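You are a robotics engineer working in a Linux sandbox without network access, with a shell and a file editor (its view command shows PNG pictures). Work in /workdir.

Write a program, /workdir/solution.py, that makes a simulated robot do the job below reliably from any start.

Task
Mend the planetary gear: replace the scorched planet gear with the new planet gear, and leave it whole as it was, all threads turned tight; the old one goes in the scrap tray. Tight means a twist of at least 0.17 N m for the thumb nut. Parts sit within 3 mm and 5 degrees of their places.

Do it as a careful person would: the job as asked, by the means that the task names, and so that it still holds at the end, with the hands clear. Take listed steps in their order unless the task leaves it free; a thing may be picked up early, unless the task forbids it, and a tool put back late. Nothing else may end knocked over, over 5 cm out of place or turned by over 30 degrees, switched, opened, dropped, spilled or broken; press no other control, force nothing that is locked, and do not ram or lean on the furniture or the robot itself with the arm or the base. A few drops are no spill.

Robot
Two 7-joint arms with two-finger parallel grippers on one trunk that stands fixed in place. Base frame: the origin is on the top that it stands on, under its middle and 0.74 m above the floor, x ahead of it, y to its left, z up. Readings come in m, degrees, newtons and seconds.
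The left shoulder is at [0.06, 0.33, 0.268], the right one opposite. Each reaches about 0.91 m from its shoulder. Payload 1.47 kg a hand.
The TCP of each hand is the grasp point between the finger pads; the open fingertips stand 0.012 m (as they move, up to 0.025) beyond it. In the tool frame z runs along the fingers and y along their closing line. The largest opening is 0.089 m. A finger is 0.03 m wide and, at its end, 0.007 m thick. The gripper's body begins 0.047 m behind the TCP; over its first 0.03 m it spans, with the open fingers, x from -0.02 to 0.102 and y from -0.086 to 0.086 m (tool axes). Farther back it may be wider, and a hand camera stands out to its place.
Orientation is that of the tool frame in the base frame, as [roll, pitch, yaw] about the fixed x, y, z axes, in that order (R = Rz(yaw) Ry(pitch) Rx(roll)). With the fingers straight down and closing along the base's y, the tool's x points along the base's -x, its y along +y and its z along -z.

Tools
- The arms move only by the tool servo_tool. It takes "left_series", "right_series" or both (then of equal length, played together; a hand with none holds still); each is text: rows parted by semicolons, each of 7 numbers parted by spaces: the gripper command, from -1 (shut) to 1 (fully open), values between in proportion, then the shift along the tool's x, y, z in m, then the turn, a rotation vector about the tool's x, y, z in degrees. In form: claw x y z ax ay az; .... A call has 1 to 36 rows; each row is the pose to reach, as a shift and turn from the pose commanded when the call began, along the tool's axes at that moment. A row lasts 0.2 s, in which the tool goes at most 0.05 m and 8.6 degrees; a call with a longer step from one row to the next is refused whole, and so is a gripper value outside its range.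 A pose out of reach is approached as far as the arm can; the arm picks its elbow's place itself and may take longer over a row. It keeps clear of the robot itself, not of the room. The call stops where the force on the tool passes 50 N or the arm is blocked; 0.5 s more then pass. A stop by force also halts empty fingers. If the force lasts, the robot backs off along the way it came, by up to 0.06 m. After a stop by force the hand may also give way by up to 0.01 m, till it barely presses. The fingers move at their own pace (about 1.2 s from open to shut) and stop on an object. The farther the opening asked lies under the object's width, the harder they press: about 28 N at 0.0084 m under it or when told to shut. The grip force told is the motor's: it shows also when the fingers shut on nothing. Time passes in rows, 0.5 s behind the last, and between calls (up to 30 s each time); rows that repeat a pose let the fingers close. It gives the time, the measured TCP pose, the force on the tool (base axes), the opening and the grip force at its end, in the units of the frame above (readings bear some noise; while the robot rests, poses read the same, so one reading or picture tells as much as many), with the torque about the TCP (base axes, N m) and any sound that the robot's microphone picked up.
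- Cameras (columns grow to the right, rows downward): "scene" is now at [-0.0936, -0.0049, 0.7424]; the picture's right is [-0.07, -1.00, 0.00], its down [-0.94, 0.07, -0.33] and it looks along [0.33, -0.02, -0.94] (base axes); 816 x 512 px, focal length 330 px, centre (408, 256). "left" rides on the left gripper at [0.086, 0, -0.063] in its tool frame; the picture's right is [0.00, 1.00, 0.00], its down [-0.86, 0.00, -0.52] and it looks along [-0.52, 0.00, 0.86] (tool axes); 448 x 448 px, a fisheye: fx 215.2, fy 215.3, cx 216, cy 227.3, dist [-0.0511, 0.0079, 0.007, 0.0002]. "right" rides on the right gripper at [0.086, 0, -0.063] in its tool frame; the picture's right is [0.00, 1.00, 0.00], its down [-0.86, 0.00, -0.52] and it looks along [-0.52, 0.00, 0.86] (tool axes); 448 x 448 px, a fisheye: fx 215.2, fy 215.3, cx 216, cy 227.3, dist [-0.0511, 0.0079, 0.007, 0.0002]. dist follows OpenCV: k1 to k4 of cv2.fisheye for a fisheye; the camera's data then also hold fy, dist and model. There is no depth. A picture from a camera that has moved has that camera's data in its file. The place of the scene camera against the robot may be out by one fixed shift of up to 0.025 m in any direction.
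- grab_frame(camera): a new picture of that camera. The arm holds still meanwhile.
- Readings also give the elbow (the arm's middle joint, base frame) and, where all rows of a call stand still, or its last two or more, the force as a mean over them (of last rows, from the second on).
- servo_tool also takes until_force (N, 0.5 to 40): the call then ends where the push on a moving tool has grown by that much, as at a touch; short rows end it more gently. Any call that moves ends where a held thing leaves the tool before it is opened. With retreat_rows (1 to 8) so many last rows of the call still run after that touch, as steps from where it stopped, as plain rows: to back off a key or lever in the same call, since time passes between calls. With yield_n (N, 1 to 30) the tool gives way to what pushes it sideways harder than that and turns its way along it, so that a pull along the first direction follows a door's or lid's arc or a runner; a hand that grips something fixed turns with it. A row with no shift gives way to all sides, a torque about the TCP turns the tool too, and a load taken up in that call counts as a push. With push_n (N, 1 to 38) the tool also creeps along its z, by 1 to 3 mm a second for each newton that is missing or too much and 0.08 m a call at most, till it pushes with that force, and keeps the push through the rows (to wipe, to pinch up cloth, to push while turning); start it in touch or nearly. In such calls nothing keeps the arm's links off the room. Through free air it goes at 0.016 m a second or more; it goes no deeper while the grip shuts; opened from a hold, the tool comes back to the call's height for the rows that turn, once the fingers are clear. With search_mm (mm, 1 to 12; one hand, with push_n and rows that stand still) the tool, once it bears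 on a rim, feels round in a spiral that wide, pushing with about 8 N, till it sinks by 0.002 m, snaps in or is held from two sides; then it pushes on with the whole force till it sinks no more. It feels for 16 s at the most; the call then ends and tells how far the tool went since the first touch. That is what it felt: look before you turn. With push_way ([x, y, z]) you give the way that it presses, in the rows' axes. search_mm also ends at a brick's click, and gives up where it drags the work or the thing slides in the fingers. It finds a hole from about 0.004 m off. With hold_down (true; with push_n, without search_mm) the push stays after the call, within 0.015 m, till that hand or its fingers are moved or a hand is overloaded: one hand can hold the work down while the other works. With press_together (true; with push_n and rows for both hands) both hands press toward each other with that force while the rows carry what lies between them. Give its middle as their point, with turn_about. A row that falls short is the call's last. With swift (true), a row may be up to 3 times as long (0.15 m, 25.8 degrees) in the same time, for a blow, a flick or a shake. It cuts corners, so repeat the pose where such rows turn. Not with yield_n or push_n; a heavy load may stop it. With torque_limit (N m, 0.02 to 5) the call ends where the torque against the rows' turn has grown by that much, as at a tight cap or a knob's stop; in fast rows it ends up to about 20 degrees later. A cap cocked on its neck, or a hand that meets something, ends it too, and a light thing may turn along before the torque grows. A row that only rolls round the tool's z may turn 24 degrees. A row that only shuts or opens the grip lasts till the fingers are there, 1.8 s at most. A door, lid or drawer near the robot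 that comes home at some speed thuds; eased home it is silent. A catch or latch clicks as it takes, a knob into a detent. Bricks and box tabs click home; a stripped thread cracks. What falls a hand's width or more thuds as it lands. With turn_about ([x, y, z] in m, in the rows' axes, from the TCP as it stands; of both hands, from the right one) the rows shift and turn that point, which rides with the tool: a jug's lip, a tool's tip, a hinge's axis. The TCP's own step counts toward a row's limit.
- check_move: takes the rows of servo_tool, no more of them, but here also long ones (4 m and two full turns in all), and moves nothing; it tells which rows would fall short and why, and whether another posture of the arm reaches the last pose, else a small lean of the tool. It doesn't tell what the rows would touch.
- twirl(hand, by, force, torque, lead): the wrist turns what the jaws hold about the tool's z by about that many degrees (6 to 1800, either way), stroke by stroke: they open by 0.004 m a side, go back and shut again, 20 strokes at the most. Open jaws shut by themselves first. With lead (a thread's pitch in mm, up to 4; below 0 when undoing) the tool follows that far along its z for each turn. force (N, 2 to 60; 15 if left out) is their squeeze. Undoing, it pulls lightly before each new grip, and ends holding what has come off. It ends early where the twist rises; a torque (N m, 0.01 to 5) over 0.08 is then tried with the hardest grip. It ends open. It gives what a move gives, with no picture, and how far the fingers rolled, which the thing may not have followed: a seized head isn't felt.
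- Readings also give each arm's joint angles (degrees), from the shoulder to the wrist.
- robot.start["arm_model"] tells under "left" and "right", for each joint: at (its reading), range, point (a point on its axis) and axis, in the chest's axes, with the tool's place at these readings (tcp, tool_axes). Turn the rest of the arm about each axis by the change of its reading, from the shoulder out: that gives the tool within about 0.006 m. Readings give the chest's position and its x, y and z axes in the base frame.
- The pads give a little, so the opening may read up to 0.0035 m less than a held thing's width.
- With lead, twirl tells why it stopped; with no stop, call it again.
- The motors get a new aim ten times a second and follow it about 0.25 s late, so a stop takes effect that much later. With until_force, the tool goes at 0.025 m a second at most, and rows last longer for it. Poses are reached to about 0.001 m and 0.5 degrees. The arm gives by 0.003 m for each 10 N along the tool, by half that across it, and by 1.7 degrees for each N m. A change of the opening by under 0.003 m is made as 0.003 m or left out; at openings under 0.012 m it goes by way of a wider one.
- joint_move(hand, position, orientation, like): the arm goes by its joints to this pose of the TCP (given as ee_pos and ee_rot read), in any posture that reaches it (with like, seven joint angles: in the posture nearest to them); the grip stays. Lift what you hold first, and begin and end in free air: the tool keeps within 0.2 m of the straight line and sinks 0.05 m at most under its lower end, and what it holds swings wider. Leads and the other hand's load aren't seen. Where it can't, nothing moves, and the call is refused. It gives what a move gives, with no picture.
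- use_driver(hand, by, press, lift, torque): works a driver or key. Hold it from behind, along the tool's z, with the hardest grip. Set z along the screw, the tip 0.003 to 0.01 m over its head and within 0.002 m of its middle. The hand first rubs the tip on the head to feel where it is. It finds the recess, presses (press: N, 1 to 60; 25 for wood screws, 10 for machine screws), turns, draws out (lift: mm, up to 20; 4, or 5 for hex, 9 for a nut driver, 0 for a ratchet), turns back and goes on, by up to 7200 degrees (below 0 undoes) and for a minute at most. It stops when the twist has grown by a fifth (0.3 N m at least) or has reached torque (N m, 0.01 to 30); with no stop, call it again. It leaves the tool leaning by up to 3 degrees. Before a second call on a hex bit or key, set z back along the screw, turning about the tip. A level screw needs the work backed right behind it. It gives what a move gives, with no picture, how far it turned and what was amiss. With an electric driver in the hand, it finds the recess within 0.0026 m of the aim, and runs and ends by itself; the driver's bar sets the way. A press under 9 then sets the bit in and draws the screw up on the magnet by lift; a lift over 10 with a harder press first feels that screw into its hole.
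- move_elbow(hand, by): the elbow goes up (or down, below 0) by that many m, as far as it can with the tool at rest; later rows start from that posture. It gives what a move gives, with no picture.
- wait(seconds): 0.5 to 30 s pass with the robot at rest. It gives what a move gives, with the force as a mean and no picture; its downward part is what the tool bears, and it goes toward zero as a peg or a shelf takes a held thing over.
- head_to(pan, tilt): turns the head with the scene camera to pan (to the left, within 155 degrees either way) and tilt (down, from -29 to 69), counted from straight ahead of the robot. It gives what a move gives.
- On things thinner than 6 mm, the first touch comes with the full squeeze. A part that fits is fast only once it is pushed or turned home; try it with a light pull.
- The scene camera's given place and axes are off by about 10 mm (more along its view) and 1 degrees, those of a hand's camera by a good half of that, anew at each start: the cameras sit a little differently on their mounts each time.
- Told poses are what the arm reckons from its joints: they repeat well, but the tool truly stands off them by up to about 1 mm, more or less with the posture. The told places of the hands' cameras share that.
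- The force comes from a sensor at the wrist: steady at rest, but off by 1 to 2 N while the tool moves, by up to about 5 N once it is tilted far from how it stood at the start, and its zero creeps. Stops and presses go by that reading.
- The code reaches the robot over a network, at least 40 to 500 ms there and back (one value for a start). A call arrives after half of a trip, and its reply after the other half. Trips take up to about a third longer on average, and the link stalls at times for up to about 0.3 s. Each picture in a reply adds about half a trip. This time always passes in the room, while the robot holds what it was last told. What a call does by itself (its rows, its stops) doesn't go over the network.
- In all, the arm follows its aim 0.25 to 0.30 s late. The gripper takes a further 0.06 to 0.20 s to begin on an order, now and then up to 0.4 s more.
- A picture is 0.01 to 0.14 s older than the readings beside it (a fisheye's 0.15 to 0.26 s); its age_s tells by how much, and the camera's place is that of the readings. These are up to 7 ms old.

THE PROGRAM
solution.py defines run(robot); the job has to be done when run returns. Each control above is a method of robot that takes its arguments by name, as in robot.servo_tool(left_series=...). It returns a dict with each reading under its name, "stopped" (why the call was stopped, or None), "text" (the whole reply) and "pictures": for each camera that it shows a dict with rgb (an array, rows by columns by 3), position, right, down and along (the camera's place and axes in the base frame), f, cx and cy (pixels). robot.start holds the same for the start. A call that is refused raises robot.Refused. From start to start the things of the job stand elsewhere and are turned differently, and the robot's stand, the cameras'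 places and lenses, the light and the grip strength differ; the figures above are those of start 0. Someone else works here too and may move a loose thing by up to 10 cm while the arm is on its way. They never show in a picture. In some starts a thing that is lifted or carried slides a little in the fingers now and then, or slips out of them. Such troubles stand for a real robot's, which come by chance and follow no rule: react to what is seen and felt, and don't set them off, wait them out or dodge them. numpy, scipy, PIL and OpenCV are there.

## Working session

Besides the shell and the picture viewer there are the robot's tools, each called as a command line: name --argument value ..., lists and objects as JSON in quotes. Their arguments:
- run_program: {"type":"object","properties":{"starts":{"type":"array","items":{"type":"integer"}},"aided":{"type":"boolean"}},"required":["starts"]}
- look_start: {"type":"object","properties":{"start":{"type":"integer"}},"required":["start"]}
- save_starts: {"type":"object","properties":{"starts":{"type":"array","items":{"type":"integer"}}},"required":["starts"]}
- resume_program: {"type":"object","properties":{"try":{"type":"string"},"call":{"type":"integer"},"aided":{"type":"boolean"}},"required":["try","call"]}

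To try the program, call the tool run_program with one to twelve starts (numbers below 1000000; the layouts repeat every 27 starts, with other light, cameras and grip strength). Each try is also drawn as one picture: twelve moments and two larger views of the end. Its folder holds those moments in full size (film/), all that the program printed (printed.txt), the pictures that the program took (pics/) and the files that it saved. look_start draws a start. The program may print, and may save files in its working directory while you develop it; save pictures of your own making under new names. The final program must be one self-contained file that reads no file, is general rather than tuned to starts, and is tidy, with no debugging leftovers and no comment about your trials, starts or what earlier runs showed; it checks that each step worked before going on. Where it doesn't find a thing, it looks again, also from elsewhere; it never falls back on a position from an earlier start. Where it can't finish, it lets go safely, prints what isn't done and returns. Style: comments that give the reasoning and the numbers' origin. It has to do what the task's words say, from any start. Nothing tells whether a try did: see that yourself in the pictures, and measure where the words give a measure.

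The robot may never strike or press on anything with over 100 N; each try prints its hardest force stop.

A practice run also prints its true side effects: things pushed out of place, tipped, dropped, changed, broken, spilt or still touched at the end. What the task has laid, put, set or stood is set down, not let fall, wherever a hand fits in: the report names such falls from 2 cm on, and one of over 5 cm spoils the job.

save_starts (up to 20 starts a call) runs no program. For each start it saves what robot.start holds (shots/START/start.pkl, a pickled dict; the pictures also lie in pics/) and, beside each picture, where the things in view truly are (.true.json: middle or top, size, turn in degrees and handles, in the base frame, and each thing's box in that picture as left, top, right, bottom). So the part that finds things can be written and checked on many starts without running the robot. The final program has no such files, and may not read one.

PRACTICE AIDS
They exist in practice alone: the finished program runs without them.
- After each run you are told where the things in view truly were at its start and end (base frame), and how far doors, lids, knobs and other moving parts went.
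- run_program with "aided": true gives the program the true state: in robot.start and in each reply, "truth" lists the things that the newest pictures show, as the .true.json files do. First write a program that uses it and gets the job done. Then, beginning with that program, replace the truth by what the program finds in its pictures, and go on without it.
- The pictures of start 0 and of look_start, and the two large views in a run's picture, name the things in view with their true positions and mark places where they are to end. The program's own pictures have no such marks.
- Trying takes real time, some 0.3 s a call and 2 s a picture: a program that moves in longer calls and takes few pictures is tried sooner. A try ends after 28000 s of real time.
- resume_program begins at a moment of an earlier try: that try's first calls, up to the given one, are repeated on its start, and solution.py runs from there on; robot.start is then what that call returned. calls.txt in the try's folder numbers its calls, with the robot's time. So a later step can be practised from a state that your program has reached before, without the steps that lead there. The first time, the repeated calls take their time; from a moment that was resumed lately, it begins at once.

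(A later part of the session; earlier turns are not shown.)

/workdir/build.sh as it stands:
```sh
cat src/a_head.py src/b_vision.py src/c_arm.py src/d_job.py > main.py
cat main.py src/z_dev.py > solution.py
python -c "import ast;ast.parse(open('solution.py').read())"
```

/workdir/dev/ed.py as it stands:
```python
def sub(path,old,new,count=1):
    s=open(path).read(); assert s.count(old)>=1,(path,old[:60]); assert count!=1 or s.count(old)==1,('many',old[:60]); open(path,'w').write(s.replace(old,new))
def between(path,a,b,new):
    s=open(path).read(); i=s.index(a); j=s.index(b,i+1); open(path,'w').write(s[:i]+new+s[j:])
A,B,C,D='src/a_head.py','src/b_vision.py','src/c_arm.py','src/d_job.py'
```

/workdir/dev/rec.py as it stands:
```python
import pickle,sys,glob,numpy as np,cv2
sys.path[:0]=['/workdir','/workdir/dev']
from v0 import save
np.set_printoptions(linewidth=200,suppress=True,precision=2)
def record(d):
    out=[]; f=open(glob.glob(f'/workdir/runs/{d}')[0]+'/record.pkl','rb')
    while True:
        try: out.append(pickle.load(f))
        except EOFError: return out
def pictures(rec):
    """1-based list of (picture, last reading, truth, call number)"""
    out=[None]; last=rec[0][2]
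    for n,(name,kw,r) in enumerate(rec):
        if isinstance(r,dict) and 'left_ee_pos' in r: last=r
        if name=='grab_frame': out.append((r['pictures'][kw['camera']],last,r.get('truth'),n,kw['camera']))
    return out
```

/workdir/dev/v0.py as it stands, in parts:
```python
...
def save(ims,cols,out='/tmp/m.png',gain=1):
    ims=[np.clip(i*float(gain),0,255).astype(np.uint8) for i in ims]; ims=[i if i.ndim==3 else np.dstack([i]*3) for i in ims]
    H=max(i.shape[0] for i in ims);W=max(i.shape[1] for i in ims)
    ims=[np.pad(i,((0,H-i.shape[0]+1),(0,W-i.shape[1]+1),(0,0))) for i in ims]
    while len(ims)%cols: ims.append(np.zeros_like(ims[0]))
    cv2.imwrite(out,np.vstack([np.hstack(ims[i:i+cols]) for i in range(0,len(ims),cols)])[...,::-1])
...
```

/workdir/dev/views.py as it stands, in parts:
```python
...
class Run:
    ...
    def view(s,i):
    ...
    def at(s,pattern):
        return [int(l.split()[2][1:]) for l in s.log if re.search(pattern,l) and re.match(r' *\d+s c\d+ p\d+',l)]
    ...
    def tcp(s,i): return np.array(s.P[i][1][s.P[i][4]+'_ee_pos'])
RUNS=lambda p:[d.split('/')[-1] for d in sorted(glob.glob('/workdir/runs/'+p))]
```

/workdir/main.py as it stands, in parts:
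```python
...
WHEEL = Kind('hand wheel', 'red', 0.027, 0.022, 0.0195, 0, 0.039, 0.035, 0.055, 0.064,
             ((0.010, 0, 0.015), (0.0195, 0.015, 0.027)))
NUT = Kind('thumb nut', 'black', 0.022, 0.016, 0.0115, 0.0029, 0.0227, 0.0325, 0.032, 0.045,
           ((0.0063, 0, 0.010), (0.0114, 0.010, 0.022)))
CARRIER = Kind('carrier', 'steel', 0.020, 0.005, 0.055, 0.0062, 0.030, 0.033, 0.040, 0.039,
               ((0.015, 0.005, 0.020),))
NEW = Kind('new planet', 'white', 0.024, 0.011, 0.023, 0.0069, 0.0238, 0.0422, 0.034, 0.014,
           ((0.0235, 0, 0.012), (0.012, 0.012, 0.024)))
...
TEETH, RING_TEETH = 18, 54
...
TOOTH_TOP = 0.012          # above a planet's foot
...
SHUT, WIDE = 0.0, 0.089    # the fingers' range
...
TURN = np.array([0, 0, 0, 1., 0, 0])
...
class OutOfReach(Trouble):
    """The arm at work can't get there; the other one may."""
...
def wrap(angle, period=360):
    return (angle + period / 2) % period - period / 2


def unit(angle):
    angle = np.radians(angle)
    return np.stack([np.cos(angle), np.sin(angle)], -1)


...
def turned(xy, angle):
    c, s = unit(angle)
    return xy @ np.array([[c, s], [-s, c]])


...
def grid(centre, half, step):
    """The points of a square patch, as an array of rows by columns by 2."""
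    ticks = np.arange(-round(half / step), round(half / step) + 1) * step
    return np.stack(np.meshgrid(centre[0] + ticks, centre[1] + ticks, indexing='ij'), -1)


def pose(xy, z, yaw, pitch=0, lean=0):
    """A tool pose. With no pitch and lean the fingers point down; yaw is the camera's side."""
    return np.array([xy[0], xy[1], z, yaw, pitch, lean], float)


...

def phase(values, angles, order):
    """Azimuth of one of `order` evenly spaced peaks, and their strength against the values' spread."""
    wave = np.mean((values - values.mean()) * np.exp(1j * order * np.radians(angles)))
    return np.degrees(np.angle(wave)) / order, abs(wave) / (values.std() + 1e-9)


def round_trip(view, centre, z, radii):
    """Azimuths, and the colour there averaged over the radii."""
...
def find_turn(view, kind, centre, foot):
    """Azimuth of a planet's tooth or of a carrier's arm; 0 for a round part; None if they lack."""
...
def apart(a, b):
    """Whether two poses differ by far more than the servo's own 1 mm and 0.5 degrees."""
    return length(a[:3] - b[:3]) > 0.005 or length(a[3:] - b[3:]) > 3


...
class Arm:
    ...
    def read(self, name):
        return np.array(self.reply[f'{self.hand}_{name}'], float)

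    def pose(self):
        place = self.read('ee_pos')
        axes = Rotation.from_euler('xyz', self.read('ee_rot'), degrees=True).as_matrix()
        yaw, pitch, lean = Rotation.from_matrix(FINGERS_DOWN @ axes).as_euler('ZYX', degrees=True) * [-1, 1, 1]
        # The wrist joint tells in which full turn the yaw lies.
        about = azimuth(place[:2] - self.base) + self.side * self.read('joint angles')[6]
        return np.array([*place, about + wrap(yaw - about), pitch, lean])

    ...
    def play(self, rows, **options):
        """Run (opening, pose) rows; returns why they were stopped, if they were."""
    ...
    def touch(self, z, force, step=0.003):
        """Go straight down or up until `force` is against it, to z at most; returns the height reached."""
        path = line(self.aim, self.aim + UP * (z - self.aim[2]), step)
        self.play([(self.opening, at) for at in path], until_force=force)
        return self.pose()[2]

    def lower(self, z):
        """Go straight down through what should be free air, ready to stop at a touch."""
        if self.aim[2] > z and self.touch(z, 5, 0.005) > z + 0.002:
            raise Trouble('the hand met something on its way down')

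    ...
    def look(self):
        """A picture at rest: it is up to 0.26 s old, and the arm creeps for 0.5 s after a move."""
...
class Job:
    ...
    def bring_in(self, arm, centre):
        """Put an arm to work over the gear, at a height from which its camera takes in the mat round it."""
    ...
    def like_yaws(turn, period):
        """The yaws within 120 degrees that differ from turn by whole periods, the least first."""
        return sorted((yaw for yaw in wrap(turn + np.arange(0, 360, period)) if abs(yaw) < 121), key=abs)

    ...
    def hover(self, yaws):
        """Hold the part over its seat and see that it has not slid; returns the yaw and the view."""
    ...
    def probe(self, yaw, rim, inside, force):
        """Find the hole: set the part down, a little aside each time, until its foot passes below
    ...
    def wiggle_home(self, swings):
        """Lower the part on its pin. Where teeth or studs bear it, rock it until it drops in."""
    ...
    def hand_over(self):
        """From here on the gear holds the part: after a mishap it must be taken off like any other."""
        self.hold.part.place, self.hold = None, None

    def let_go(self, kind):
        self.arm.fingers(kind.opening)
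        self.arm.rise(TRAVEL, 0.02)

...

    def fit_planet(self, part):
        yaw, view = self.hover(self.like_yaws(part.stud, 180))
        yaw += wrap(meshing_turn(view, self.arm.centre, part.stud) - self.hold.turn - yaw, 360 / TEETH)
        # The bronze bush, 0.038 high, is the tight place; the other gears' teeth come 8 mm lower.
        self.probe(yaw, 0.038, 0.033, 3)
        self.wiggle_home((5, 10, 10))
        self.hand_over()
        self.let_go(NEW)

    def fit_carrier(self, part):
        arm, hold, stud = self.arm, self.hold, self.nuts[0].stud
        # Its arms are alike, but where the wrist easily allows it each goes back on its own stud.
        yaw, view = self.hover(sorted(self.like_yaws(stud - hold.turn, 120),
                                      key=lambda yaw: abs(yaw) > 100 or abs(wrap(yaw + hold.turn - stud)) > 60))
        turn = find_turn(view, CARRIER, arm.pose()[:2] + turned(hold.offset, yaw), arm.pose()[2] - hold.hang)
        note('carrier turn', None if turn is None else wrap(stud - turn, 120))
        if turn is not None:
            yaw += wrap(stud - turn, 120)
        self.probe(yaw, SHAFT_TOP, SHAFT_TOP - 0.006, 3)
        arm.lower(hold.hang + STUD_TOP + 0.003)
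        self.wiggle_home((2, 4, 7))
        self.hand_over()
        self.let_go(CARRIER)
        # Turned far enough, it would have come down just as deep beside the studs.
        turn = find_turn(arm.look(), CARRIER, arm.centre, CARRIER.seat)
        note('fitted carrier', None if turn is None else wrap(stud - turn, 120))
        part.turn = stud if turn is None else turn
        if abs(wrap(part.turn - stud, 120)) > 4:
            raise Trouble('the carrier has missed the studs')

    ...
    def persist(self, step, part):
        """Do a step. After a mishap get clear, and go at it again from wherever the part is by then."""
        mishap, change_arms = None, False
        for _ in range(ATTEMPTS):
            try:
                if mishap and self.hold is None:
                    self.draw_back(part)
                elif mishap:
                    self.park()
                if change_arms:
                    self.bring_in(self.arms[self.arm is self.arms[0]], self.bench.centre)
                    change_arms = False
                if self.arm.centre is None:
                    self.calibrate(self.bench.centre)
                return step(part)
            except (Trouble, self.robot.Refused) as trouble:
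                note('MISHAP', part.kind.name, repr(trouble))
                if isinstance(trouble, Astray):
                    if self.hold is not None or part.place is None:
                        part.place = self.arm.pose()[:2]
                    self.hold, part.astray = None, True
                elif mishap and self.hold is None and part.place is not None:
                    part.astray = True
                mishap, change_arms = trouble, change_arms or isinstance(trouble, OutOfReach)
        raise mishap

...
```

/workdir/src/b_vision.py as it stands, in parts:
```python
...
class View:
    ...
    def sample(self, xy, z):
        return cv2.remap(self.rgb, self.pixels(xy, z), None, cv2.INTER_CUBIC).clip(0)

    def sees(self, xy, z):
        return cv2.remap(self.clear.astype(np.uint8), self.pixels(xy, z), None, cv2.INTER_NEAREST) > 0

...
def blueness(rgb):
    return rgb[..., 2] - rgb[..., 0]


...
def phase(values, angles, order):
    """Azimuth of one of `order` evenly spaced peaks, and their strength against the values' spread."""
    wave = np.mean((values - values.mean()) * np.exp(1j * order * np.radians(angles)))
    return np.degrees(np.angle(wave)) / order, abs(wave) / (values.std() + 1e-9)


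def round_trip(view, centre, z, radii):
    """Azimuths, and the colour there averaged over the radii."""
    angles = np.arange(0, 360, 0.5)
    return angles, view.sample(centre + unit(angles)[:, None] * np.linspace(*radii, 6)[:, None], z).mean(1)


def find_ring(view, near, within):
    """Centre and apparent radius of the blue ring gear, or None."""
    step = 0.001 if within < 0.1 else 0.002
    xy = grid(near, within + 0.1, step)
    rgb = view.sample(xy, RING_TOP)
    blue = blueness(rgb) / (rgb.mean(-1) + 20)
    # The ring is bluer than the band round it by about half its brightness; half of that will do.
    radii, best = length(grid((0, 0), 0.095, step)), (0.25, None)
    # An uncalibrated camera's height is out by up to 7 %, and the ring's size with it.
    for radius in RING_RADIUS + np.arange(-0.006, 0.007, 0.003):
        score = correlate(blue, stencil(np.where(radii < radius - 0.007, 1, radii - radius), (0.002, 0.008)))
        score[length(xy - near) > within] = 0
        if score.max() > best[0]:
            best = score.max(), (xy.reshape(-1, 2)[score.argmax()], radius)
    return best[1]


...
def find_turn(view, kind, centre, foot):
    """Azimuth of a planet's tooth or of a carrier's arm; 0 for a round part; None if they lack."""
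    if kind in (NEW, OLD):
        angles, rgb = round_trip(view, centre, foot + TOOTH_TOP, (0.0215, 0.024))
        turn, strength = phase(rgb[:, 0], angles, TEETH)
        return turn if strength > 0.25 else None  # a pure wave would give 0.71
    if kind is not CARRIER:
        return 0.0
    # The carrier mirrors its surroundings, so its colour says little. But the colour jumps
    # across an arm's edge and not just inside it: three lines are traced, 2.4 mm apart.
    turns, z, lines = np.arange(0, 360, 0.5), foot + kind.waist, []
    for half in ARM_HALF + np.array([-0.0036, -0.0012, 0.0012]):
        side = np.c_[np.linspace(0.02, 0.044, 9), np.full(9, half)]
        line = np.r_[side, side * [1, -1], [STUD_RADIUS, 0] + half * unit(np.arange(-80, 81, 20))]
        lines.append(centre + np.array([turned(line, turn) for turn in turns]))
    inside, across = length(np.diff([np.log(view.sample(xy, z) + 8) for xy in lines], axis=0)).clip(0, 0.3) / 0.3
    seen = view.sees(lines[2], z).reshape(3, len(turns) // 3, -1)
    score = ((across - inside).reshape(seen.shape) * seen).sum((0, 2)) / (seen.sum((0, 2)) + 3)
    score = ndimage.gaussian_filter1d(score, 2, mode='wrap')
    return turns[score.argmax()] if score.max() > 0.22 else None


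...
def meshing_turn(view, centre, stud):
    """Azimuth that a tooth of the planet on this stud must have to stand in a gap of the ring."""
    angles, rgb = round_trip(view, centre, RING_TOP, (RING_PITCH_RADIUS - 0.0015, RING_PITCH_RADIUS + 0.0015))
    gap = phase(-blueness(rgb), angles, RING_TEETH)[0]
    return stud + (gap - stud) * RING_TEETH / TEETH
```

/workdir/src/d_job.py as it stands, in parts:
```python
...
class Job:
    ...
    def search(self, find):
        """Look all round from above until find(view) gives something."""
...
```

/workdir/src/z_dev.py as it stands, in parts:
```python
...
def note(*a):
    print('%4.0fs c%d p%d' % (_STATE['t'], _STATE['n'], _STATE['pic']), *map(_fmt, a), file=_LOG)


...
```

```bash
cd /workdir && python - <<'E'
import sys; sys.path.insert(0,'dev')
from ed import *
sub(C,"""        self.play([(self.opening, at) for at in path], until_force=force)
        return self.pose()[2]
""","""        if not self.play([(self.opening, at) for at in path], until_force=force) and apart(self.pose(), path[-1]):
            raise OutOfReach('the arm fell short of its aim')
        return self.pose()[2]
""")
E
sh build.sh; cat > /tmp/t12.py <<'E'
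import sys; sys.path.insert(0,'/workdir/dev')
from views import *
ims=[]
for d in RUNS('027_*'):
    R=Run(d); stud=60 if R.centre[0]<0.15 else -120
    el=min((r[R.hand+'_elbow'] for n,k,r in R.rec if isinstance(r,dict) and R.hand+'_elbow' in r and r[R.hand+'_ee_pos'][2]<0.2),key=lambda e:e[2])
    if d.endswith('28'): continue
    f=lambda i: wrap(meshing_turn(R.view(i),R.centre,stud)-10,20)
    h=R.at('hover new')[-1]; v=R.view(h); last=R.P[h][1]; tcp=R.tcp(h); yaw=last[R.hand+'_ee_rot'][2]
    l=[x for x in R.log if 'hover new' in x][-1]; nums=[float(x) for x in re.findall(r'-?\d+\.\d+',l)]
    c=tcp[:2]+turned(np.array(nums[2:4]),yaw); foot=nums[4]
    ang,rgb=round_trip(v,c,foot+TOOTH_TOP,(0.0215,0.024)); seen=v.sees(c+unit(ang)[:,None]*0.023,foot+TOOTH_TOP)[:,0] if 0 else v.sees((c+unit(ang)*0.023)[:,None],foot+TOOTH_TOP)[:,0]
    t,s=phase(rgb[seen,0],ang[seen],TEETH)
    n=R.P[h][3]; fit=[r[R.hand+'_ee_rot'][2] for nm,k,r in R.rec[n:n+8] if 'until_force' in k][0]
    print(d[9:],'elbow',np.array(el),'ring: cal',np.array([f(i) for i in (3,7,12)]),'hover %.1f'%f(h),'later',np.array([f(R.at('fitted carrier')[-1]),f(R.at('fitted hand')[-1])]),'| planet at fit %.1f s%.2f seen %.2f'%(wrap(t+fit-yaw-10,20),s,seen.mean()))
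E
python /tmp/t12.py
```

```text
27 elbow [ 0.08 -0.11  0.47] ring: cal [-0.1  -0.43 -0.2 ] hover -0.4 later [-0.32 -0.08] | planet at fit -1.3 s0.43 seen 0.37
29 elbow [ 0.18 -0.07  0.34] ring: cal [ 0.14 -0.04 -0.03] hover 0.1 later [0.37 0.17] | planet at fit -0.2 s0.44 seen 0.35
31 elbow [0.03 0.12 0.47] ring: cal [-0.05 -0.17 -0.24] hover -0.2 later [-2.62 -3.29] | planet at fit 0.8 s0.51 seen 0.36
33 elbow [ 0.09 -0.12  0.47] ring: cal [-0.25 -0.17 -0.16] hover -0.2 later [0.03 0.01] | planet at fit -1.9 s0.31 seen 0.33
34 elbow [ 0.02 -0.62  0.19] ring: cal [-0.46 -0.37 -0.18] hover -0.5 later [-0.16 -0.27] | planet at fit -0.9 s0.43 seen 0.35
36 elbow [-0.21  0.26  0.17] ring: cal [ 0.05 -0.12 -0.01] hover -0.1 later [0.   0.12] | planet at fit 0.8 s0.51 seen 0.36
38 elbow [-0.13  0.36  0.5 ] ring: cal [-0.22 -0.4  -0.38] hover -0.3 later [-0.45 -0.37] | planet at fit 0.1 s0.48 seen 0.37
39 elbow [ 0.12 -0.16  0.5 ] ring: cal [0.29 0.23 0.4 ] hover 0.4 later [-0.08 -0.03] | planet at fit -1.4 s0.45 seen 0.33
43 elbow [0.27 0.19 0.43] ring: cal [-0.22 -0.18 -0.73] hover -0.2 later [-0.09  0.01] | planet at fit -0.1 s0.32 seen 0.34
45 elbow [ 0.16 -0.14  0.47] ring: cal [-0.03  0.06  0.21] hover 0.0 later [-0.08  0.05] | planet at fit -1.1 s0.31 seen 0.35
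46 elbow [-0.14  0.36  0.49] ring: cal [-0.53 -0.57 -0.74] hover -0.6 later [5.28 4.89] | planet at fit 6.3 s0.48 seen 0.35
```

```bash
cd /workdir && cat > /tmp/t13.py <<'E'
import sys; sys.path.insert(0,'/workdir/dev')
from views import *
from PIL import Image
rows=[]
for d in ('027_start38','027_start27'):
    R=Run(d); ims=[]
    pk=R.at('parked')[0]; l=[x for x in R.log if 'parked' in x][0]; xy=np.array([float(x) for x in re.findall(r'-?\d+\.\d+',l)[:2]])
    pw=R.at('picked hand')[-1]
    for i,c,foot in ((7,R.centre,WHEEL.seat),(12,R.centre,WHEEL.seat),(pk,xy,0),(pw-1,xy,0),(pw,xy,0),(R.at('fitted hand')[-1],R.centre,WHEEL.seat)):
        g=grid(c,0.027,0.00025); ims.append(R.view(i).sample(g,foot+WHEEL.height).clip(0,255).astype(np.uint8))
    rows.append(np.hstack(ims))
Image.fromarray(np.vstack(rows)).save('/tmp/m.png')
E
python /tmp/t13.py
```

```text
(no output)
```

View /tmp/m.png

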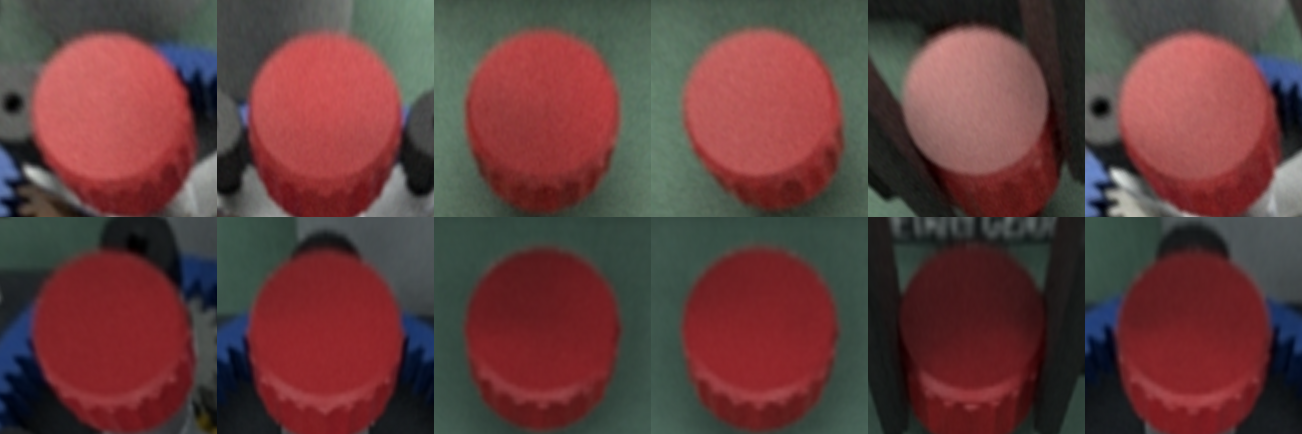

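```bash
cd /workdir && python - <<'E'
import sys; sys.path.insert(0,'dev')
from ed import *
between(B,"def round_trip(","def find_ring(",'''def round_trip(view, centre, z, radii):
    """The azimuths at which a ring is in sight, and its colour there."""
    angles = np.arange(0, 360, 0.5)
    xy = centre + unit(angles)[:, None] * np.linspace(*radii, 6)[:, None]
    seen = view.sees(xy, z).all(1)
    return angles[seen], view.sample(xy, z).mean(1)[seen]


''')
sub(B,'''    """Azimuth of one of `order` evenly spaced peaks, and their strength against the values' spread."""
''','''    """Azimuth of one of `order` evenly spaced peaks, or None. A pure wave's strength would be 0.71."""
    if len(values) < 120:
        return None
''')
sub(B,"""    return np.degrees(np.angle(wave)) / order, abs(wave) / (values.std() + 1e-9)
""","""    note('phase', order, len(values), abs(wave) / (values.std() + 1e-9))
    return np.degrees(np.angle(wave)) / order if abs(wave) > 0.25 * values.std() else None
""")
sub(B,"""        turn, strength = phase(rgb[:, 0], angles, TEETH)
        return turn if strength > 0.25 else None  # a pure wave would give 0.71
""","""        return phase(rgb[:, 0], angles, TEETH)
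""")
sub(B,"""    gap = phase(-blueness(rgb), angles, RING_TEETH)[0]
    return stud + (gap - stud) * RING_TEETH / TEETH
""","""    gap = phase(-blueness(rgb), angles, RING_TEETH)
    return None if gap is None else stud + (gap - stud) * RING_TEETH / TEETH
""")
sub(B,'''must have to stand in a gap of the ring."""''','''must have to stand in a gap of the ring, or None."""''')
E
sh build.sh; cat > /tmp/t14.py <<'E'
import sys; sys.path.insert(0,'/workdir/dev')
from views import *
L=[]; M.note=lambda *a:L.append(a)
for d in RUNS('027_*')+RUNS('022_*'):
    R=Run(d); stud=60 if R.centre[0]<0.15 else -120; o=[]
    for i in (2,7,12,R.at('gripped scorched')[0],R.at('hover new')[-1]):
        if R.P[i][4]!=R.hand: continue
        t=meshing_turn(R.view(i),R.centre,stud); o.append('%5s n%3d s%.2f'%('%.1f'%wrap(t-10,20) if t is not None else '-',L[-1][2],L[-1][3]))
    print(d[4:],' | '.join(o))
E
python /tmp/t14.py
```

```text
start27  -0.1 n720 s0.31 |     - n691 s0.17 |     - n720 s0.15 |  -1.7 n166 s0.52 |  -0.7 n366 s0.51
start28   0.5 n720 s0.31 |     - n660 s0.17 |     - n711 s0.14 |     - n711 s0.14
start29   0.2 n720 s0.32 |     - n682 s0.17 |     - n709 s0.16 |     - n709 s0.16 |   0.1 n341 s0.53
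start31  -0.0 n720 s0.27 |     - n691 s0.14 |     - n720 s0.13 |  -0.2 n560 s0.56 |  -0.1 n653 s0.47
start33  -0.3 n720 s0.32 |     - n667 s0.17 |     - n719 s0.15 |  -0.8 n143 s0.45 |  -0.4 n354 s0.51
start34  -0.4 n720 s0.31 |     - n654 s0.20 |     - n694 s0.15 |     - n694 s0.15 |  -0.8 n339 s0.50
start36   0.1 n720 s0.38 |     - n672 s0.17 |     - n716 s0.15 |   0.1 n568 s0.59 |   0.0 n637 s0.51
start38  -0.1 n720 s0.26 |     - n684 s0.15 |     - n720 s0.13 |  -0.5 n568 s0.60 |  -0.3 n654 s0.49
start39   0.3 n720 s0.28 |     - n625 s0.18 |     - n654 s0.16 |     - n654 s0.16 |   0.3 n324 s0.57
start43  -0.2 n720 s0.40 |     - n636 s0.25 |     - n688 s0.17 |  -0.4 n550 s0.59 |  -0.2 n636 s0.53
start45   0.2 n720 s0.30 |     - n679 s0.14 |     - n697 s0.14 |  -0.3 n122 s0.52 |  -0.0 n342 s0.51
start46  -0.6 n720 s0.27 |     - n686 s0.14 |     - n720 s0.12 |  -0.6 n546 s0.59 |  -0.5 n645 s0.44
start10  -0.1 n720 s0.36 |     - n687 s0.15 |     - n690 s0.16 |     - n690 s0.16 |  -1.3 n327 s0.53
start14     - n720 s0.23 |     - n654 s0.16 |     - n685 s0.12 |   0.1 n126 s0.51 |   0.4 n344 s0.54
start20     - n720 s0.22 |     - n651 s0.14 |     - n699 s0.11 |  -0.3 n564 s0.56 |  -0.1 n636 s0.45
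start22   0.1 n720 s0.33 |     - n645 s0.19 |     - n697 s0.14 |  -0.2 n543 s0.56 |   0.2 n638 s0.46
start23     - n720 s0.23 |     - n649 s0.19 |     - n666 s0.12 |   0.3 n552 s0.54 |   0.7 n720 s0.39
start3   0.7 n720 s0.28 |     - n665 s0.14 |     - n720 s0.12 |     - n720 s0.12 |   0.7 n335 s0.51
```

```bash
cd /workdir && python - <<'E'
import sys; sys.path.insert(0,'dev')
from ed import *
between(B,"def phase(","def round_trip(",'''def phase(values, angles, order):
    """Azimuth of one of `order` evenly spaced peaks, and their strength against the values' spread."""
    wave = np.mean((values - values.mean()) * np.exp(1j * order * np.radians(angles)))
    return np.degrees(np.angle(wave)) / order, abs(wave) / (values.std() + 1e-9)


''')
sub(B,"""        return phase(rgb[:, 0], angles, TEETH)
""","""        # Three teeth must be in sight, and a pure wave would have a strength of 0.71.
        turn, strength = phase(rgb[:, 0], angles, TEETH) if len(angles) > 120 else (0, 0)
        return turn if strength > 0.25 else None
""")
sub(B,"""    gap = phase(-blueness(rgb), angles, RING_TEETH)
    return None if gap is None else stud + (gap - stud) * RING_TEETH / TEETH
""","""    gap = phase(-blueness(rgb), angles, RING_TEETH)[0]
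    return stud + (gap - stud) * RING_TEETH / TEETH
""")
sub(B,'''gap of the ring, or None."""''','''gap of the ring."""''')
between(D,"    def fit_planet(","    def fit_carrier(",'''    def turn_in_hand(self, view):
        at, hold = self.arm.pose(), self.hold
        return find_turn(view, hold.part.kind, at[:2] + turned(hold.offset, at[3]), at[2] - hold.hang)

    def fit_planet(self, part):
        arm, tooth = self.arm, 360 / TEETH
        yaw, view = self.hover(self.like_yaws(part.stud, 180))
        mesh, turn, seen = meshing_turn(view, arm.centre, part.stud), yaw + self.hold.turn, self.turn_in_hand(view)
        note('planet turn', None if seen is None else wrap(seen - turn, tooth))
        # It may have turned as it was gripped, but between the fingers its teeth show only to 2 degrees.
        if seen is not None and abs(wrap(seen - turn, tooth)) > 2.5:
            turn = seen
        # The bronze bush, 0.038 high, is the tight place; the other gears' teeth come 8 mm lower.
        self.probe(yaw + wrap(mesh - turn, tooth), 0.038, 0.033, 3)
        self.wiggle_home((5, 10, 10))
        self.hand_over()
        # Rocking drives the other gears as well, so the planet turns them back to where they stood.
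        for _ in range(3):
            off = wrap(meshing_turn(arm.look(), arm.centre, part.stud) - mesh, tooth)
            note('train off', off)
            if abs(off) < 2:
                break
            arm.play([(SHUT, arm.aim - TURN * off)] * 2)
        self.let_go(NEW)

''')
sub(D,"""        turn = find_turn(view, CARRIER, arm.pose()[:2] + turned(hold.offset, yaw), arm.pose()[2] - hold.hang)
""","""        turn = self.turn_in_hand(view)
""")
sub(D,"""                    change_arms = False
                if self.arm.centre""","""                    change_arms = False
                elif self.arm.read('elbow')[2] < 0.4:
                    # An awkward reach has let the elbow sink from its usual 0.5, which brings joints to their ends.
                    self.bring_in(self.arm, self.bench.centre)
                if self.arm.centre""")
E
sh build.sh; python dev/final.py; awk 'length>120' final.py
cat > dev/inj_turn.py <<'E'


# dev only: set the planet on with a wrong turn, and skip nuts and wheel
_probe, _fit, _n = Job.probe, Job.fit, [0]
def _bad_probe(self, yaw, *a):
    if self.hold.part.kind is NEW:
        yaw += ERRS[int(abs(self.robot.start['pictures']['scene']['position'][0]) * 1e7) % len(ERRS)]
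        note('INJECT turn', yaw)
    return _probe(self, yaw, *a)
Job.probe = _bad_probe
Job.fit = lambda self, part: None if part.kind in (NUT, WHEEL) else _fit(self, part)
E
(cat main.py; echo; echo "ERRS=(6,-7,9,-4)"; cat dev/inj_turn.py src/z_dev.py) > solution.py
```

```text
never called run
1668 lines
```

run_program --starts '[28,46,31,34]' --aided true

```text
start 28: the program ran to its end; ended at 569 s after 334 calls; force stops 0; side effects: none; picture: runs/028_start28/film.png
truly, at the start (base frame, m): ring gear middle [0.145, 0.065, 0.022], turned -180.0 degrees; planet gear middle [0.1, 0.065, 0.026], turned -170.0 degrees; planet gear middle [0.168, 0.026, 0.026], turned -50.0 degrees; planet gear middle [0.2, 0.224, 0.012], turned -124.0 degrees; sun gear middle [0.145, 0.065, 0.045], turned -180.0 degrees; planet carrier middle [0.134, 0.065, 0.049], turned 90.0 degrees; thumb nut middle [0.1, 0.065, 0.056], turned 90.0 degrees; thumb nut middle [0.167, 0.026, 0.056], turned 90.0 degrees; thumb nut middle [0.168, 0.104, 0.056], turned 90.0 degrees; hand wheel middle [0.145, 0.065, 0.078], turned -180.0 degrees; scorched planet gear middle [0.167, 0.104, 0.026], turned 70.0 degrees; scrap top [0.22, 0.34, 0.004], turned 90.0 degrees; scrap tray middle [0.22, 0.34, 0.012], turned 90.0 degrees
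truly, at the end (base frame, m): ring gear middle [0.145, 0.065, 0.022], turned -180.0 degrees; planet gear middle [0.1, 0.065, 0.026], turned -169.0 degrees; planet gear middle [0.168, 0.026, 0.026], turned -47.0 degrees; planet gear middle [0.167, 0.104, 0.026], turned -72.0 degrees; sun gear middle [0.145, 0.065, 0.045], turned -180.0 degrees; planet carrier middle [0.133, 0.065, 0.049], turned 90.0 degrees; thumb nut middle [0.197, -0.076, 0.011], turned 150.0 degrees; thumb nut middle [0.284, 0.009, 0.011], turned 151.0 degrees; thumb nut middle [0.284, 0.157, 0.011], turned 60.0 degrees; hand wheel middle [0.297, 0.085, 0.014], turned -180.0 degrees; scorched planet gear middle [0.221, 0.341, 0.016], turned 11.0 degrees; scrap top [0.22, 0.34, 0.004], turned 90.0 degrees; robot chassis middle [0.152, -0.895, 0.03], turned 90.0 degrees; vacuum gauge middle [0.09, 0.91, 0.018], turned 90.0 degrees; gripper plate middle [0.185, 0.84, 0.024], turned 94.0 degrees; wheel middle [0.206, -0.76, 0.025], turned 180.0 degrees
The planetary gear is mended. Thumb nuts: 0.00 N m, 0.00 N m, 0.00 N m

start 46: the program ran to its end; ended at 634 s after 324 calls; force stops 0; side effects: none; picture: runs/028_start46/film.png
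truly, at the start (base frame, m): ring gear middle [0.155, 0.035, 0.022], turned 0.0 degrees; planet gear middle [0.2, 0.035, 0.026], turned 10.0 degrees; planet gear middle [0.133, 0.074, 0.026], turned 130.0 degrees; planet gear middle [0.221, -0.125, 0.012], turned -88.0 degrees; sun gear middle [0.155, 0.035, 0.045], turned 0.0 degrees; planet carrier middle [0.166, 0.035, 0.049], turned -90.0 degrees; thumb nut middle [0.2, 0.035, 0.056], turned -90.0 degrees; thumb nut middle [0.133, 0.074, 0.056], turned -90.0 degrees; thumb nut middle [0.132, -0.004, 0.056], turned -90.0 degrees; hand wheel middle [0.155, 0.035, 0.078], turned 0.0 degrees; scorched planet gear middle [0.132, -0.004, 0.026], turned -110.0 degrees; scrap top [0.04, -0.17, 0.004], turned -65.0 degrees; leaflet middle [0.454, 0.001, 0.133], turned -104.0 degrees
truly, at the end (base frame, m): ring gear middle [0.155, 0.035, 0.022], turned -1.0 degrees; planet gear middle [0.2, 0.035, 0.026], turned 9.0 degrees; planet gear middle [0.133, 0.074, 0.026], turned 129.0 degrees; planet gear middle [0.133, -0.003, 0.026], turned -31.0 degrees; sun gear middle [0.155, 0.035, 0.045], turned 1.0 degrees; planet carrier middle [0.167, 0.035, 0.049], turned -90.0 degrees; thumb nut middle [0.295, -0.009, 0.011], turned -69.0 degrees; thumb nut middle [0.287, 0.152, 0.011], turned -30.0 degrees; thumb nut middle [0.148, -0.105, 0.011], turned -76.0 degrees; hand wheel middle [0.308, 0.06, 0.014], turned 0.0 degrees; scorched planet gear middle [0.038, -0.172, 0.016], turned -169.0 degrees; scrap top [0.04, -0.17, 0.004], turned -65.0 degrees; leaflet middle [0.418, -0.935, 0.133], turned -90.0 degrees; vacuum gauge middle [0.21, -0.81, 0.018], turned -90.0 degrees; wheel middle [0.095, 0.86, 0.025], turned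 0.0 degrees; gauge stand middle [0.21, -0.81, 0.005], turned -90.0 degrees
The planetary gear is mended. Thumb nuts: 0.00 N m, 0.00 N m, 0.00 N m

start 31: the program ran to its end; ended at 568 s after 303 calls; force stops 0; side effects: none; picture: runs/028_start31/film.png
truly, at the start (base frame, m): ring gear middle [0.155, 0.035, 0.022], turned 0.0 degrees; planet gear middle [0.2, 0.035, 0.026], turned 10.0 degrees; planet gear middle [0.133, 0.074, 0.026], turned 130.0 degrees; planet gear middle [0.097, -0.091, 0.012], turned -69.0 degrees; sun gear middle [0.155, 0.035, 0.045], turned 0.0 degrees; planet carrier middle [0.166, 0.035, 0.049], turned -90.0 degrees; thumb nut middle [0.2, 0.035, 0.056], turned -90.0 degrees; thumb nut middle [0.133, 0.074, 0.056], turned -90.0 degrees; thumb nut middle [0.132, -0.004, 0.056], turned -90.0 degrees; hand wheel middle [0.155, 0.035, 0.078], turned 0.0 degrees; scorched planet gear middle [0.132, -0.004, 0.026], turned -110.0 degrees; scrap top [0.104, -0.211, 0.004], turned -169.0 degrees; leaflet middle [0.436, 0.068, 0.133], turned -106.0 degrees; scrap tray middle [0.104, -0.211, 0.012], turned -169.0 degrees
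truly, at the end (base frame, m): ring gear middle [0.155, 0.034, 0.022], turned 1.0 degrees; planet gear middle [0.2, 0.034, 0.026], turned 13.0 degrees; planet gear middle [0.133, 0.074, 0.026], turned 134.0 degrees; planet gear middle [0.132, -0.003, 0.026], turned 96.0 degrees; sun gear middle [0.155, 0.035, 0.045], turned -7.0 degrees; planet carrier middle [0.167, 0.035, 0.049], turned -90.0 degrees; thumb nut middle [0.288, 0.052, 0.011], turned -29.0 degrees; thumb nut middle [0.28, 0.103, 0.011], turned 38.0 degrees; thumb nut middle [0.192, -0.104, 0.011], turned -4.0 degrees; hand wheel middle [0.296, 0.159, 0.014], turned 0.0 degrees; scorched planet gear middle [0.104, -0.211, 0.016], turned -147.0 degrees; scrap top [0.104, -0.211, 0.004], turned -169.0 degrees; leaflet middle [0.418, -0.935, 0.133], turned -90.0 degrees; vacuum gauge middle [0.21, -0.81, 0.018], turned -90.0 degrees; spacer middle [0.105, 0.79, 0.027], turned -90.0 degrees; gauge stand middle [0.21, -0.81, 0.005], turned -90.0 degrees
The planetary gear is mended. Thumb nuts: 0.00 N m, 0.00 N m, 0.00 N m

start 34: the program ran to its end; ended at 597 s after 306 calls; force stops 0; side effects: none; picture: runs/028_start34/film.png
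truly, at the start (base frame, m): ring gear middle [0.145, -0.035, 0.022], turned -180.0 degrees; planet gear middle [0.1, -0.035, 0.026], turned -170.0 degrees; planet gear middle [0.168, -0.074, 0.026], turned -50.0 degrees; planet gear middle [0.07, 0.156, 0.012], turned -170.0 degrees; sun gear middle [0.145, -0.035, 0.045], turned -180.0 degrees; planet carrier middle [0.134, -0.035, 0.049], turned 90.0 degrees; thumb nut middle [0.1, -0.035, 0.056], turned 90.0 degrees; thumb nut middle [0.167, -0.074, 0.056], turned 90.0 degrees; thumb nut middle [0.168, 0.004, 0.056], turned 90.0 degrees; hand wheel middle [0.145, -0.035, 0.078], turned -180.0 degrees; scorched planet gear middle [0.167, 0.004, 0.026], turned 70.0 degrees; scrap top [0.288, 0.141, 0.004], turned 57.0 degrees; scrap tray middle [0.288, 0.141, 0.012], turned 57.0 degrees
truly, at the end (base frame, m): ring gear middle [0.145, -0.035, 0.022], turned -180.0 degrees; planet gear middle [0.1, -0.035, 0.026], turned -171.0 degrees; planet gear middle [0.168, -0.074, 0.026], turned -48.0 degrees; planet gear middle [0.167, 0.004, 0.026], turned -53.0 degrees; sun gear middle [0.145, -0.035, 0.045], turned -178.0 degrees; planet carrier middle [0.133, -0.035, 0.049], turned 90.0 degrees; thumb nut middle [0.164, 0.104, 0.011], turned -165.0 degrees; thumb nut middle [0.284, -0.108, 0.011], turned 155.0 degrees; thumb nut middle [0.278, 0.026, 0.011], turned 84.0 degrees; hand wheel middle [0.297, -0.035, 0.014], turned 180.0 degrees; scorched planet gear middle [0.289, 0.142, 0.016], turned 11.0 degrees; scrap top [0.288, 0.141, 0.004], turned 57.0 degrees; wheel middle [0.206, -0.86, 0.025], turned 180.0 degrees; spacer middle [0.195, -0.79, 0.027], turned 90.0 degrees; wheel chock middle [0.205,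 -0.86, 0.004], turned 90.0 degrees; gear motor middle [0.285, -0.857, 0.01], turned -90.0 degrees
The planetary gear is mended. Thumb nuts: 0.00 N m, 0.00 N m, 0.00 N m
```

```bash
cd /workdir; for d in runs/028_*; do echo == $d; grep -E "planet turn|INJECT|train off|home new|MISHAP|STOPPED|probe new" $d/log.txt | cut -c1-110; done; python - <<'E'
import sys,re; sys.path.insert(0,'dev')
from rec import *
d='028_start31'; rec=record(d); n0=int(re.search(r'c(\d+) p\d+ INJECT',open(f'runs/{d}/log.txt').read())[1])
for n in range(n0,n0+20):
    name,kw,r=rec[n]
    if 'left_ee_pos' not in r: continue
    g={t['name']+('*' if t['name']=='planet gear' and abs(t['centre'][1]+0.004)<0.004 else ''):t['yaw'] for t in r.get('truth',[])}
    print(n,name[:5],'z %.4f yaw %.1f Tz %.2f'%(r['left_ee_pos'][2],r['left_ee_rot'][2],r['left_torque'][2]),g.get('ring gear'),g.get('sun gear'),g.get('planet gear*'))
E
```

```text
== runs/028_start28
 506s c287 p35 planet turn None
 506s c287 p35 INJECT turn 60.1964
 510s c289 p35 probe new planet [0.0000 0.0000] foot 0.0295 F [0.4000 -0.4000 0.2000]
 511s c290 p35 home new planet 0 0.0148 F [-0.1000 -0.3000 -0.2000]
 515s c292 p35 home new planet 5 -0.0001 F [0.1000 -0.2000 0.1000]
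 516s c294 p36 train off 5.4683
 519s c297 p37 train off 2.8536
 521s c300 p38 train off 0.4788
== runs/028_start31
 513s c266 p35 planet turn 0.5321
 513s c266 p35 INJECT turn 75.5614
 517s c268 p35 probe new planet [0.0000 0.0000] foot 0.0291 F [0.1000 0.6 0.2000]
 519s c269 p35 home new planet 0 0.0001 F [0.0000 -0.3000 0.1000]
 520s c271 p36 train off 1.8024
== runs/028_start34
 527s c258 p35 planet turn -1.1790
 527s c258 p35 INJECT turn 57.4896
 531s c260 p35 probe new planet [0.0000 0.0000] foot 0.0293 F [0.7 -0.1000 0.3000]
 532s c261 p35 home new planet 0 0.0152 F [0.2000 0.2000 -0.4000]
 536s c263 p35 home new planet 5 -0.0000 F [0.5 0.2000 -0.2000]
 538s c265 p36 train off 4.5625
 540s c268 p37 train off 2.8087
 543s c271 p38 train off 0.9348
== runs/028_start46
 207s c112 p18 MISHAP thumb nut Astray('the thumb nut is not seen to stand where it was put')
 567s c283 p40 planet turn 0.5772
 567s c283 p40 INJECT turn 54.5537
 573s c286 p40 probe new planet [0.0000 0.0000] foot 0.0311 F [0.3000 -0.8 -0.4000]
 576s c287 p40 home new planet 0 -0.0000 F [-0.1000 0.1000 0.6]
 577s c289 p41 train off -1.6037
267 servo z 0.0825 yaw 75.4 Tz 0.02 0.0 -1.0 96.0
268 servo z 0.0706 yaw 75.4 Tz 0.01 0.0 -1.0 96.0
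269 servo z 0.0556 yaw 75.4 Tz 0.02 1.0 -7.0 96.0
270 wait z 0.0556 yaw 75.4 Tz 0.02 1.0 -7.0 96.0
272 servo z 0.0555 yaw 75.4 Tz 0.02 1.0 -7.0 96.0
273 servo z 0.1253 yaw 75.4 Tz 0.01 1.0 -7.0 96.0
275 servo z 0.1250 yaw -0.1 Tz 0.02 1.0 -7.0 96.0
276 wait z 0.1249 yaw -0.1 Tz 0.02 1.0 -7.0 96.0
278 servo z 0.1249 yaw -0.1 Tz 0.02 1.0 -7.0 96.0
279 servo z 0.0734 yaw -0.1 Tz 0.02 1.0 -7.0 96.0
280 wait z 0.0731 yaw -0.1 Tz 0.02 1.0 -7.0 96.0
282 servo z 0.0731 yaw -0.1 Tz 0.03 1.0 -7.0 96.0
283 servo z 0.0331 yaw -0.1 Tz 0.02 1.0 -7.0 96.0
284 servo z 0.0333 yaw -0.1 Tz 0.03 1.0 -7.0 96.0
285 wait z 0.0333 yaw -0.1 Tz 0.02 1.0 -7.0 96.0
```

```bash
cd /workdir && ls && cat build.sh && cat dev/final.py && grep -n "train off" -n src/d_job.py
```

```text
build.sh
dev
final.py
main.py
old
pics
runs
shots
solution.py
src
start0
tool_over.py
cat src/a_head.py src/b_vision.py src/c_arm.py src/d_job.py > main.py
cat main.py src/z_dev.py > solution.py
python -c "import ast;ast.parse(open('solution.py').read())"
"""main.py without the note() calls -> final.py; lists unused names."""
import ast,re
src=open('main.py').read(); lines=src.split('\n'); drop=set()
for n in ast.walk(ast.parse(src)):
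    if isinstance(n,ast.Expr) and isinstance(n.value,ast.Call) and getattr(n.value.func,'id','')=='note': drop|=set(range(n.lineno-1,n.end_lineno))
out='\n'.join(l for k,l in enumerate(lines) if k not in drop).rstrip('\n')+'\n'
tree=ast.parse(out); open('final.py','w').write(out)
assert 'note(' not in out
for f in ast.walk(tree):
    if isinstance(f,ast.FunctionDef):
        st={n.id for n in ast.walk(f) if isinstance(n,ast.Name) and isinstance(n.ctx,ast.Store)}|{a.arg for a in f.args.args}
        ld={n.id for n in ast.walk(f) if isinstance(n,ast.Name) and isinstance(n.ctx,ast.Load)}
        if st-ld-{'_'}: print('unused in',f.name,st-ld-{'_'})
        if len(re.findall(r'\b'+f.name+r'\b',out))<2: print('never called',f.name)
for n in tree.body:
    names=[t.id for x in getattr(n,'targets',[]) for t in ast.walk(x) if isinstance(t,ast.Name)]+[(a.asname or a.name) for a in getattr(n,'names',[])]
    for name in names:
        if len(re.findall(r'\b'+name+r'\b',out))<2: print('unused global',name)
for a in {n.attr for n in ast.walk(tree) if isinstance(n,ast.Attribute) and isinstance(n.ctx,ast.Store)}-{n.attr for n in ast.walk(tree) if isinstance(n,ast.Attribute) and isinstance(n.ctx,ast.Load)}: print('attr never read',a)
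print(len(out.split('\n')),'lines')
665:            note('train off', off)
```

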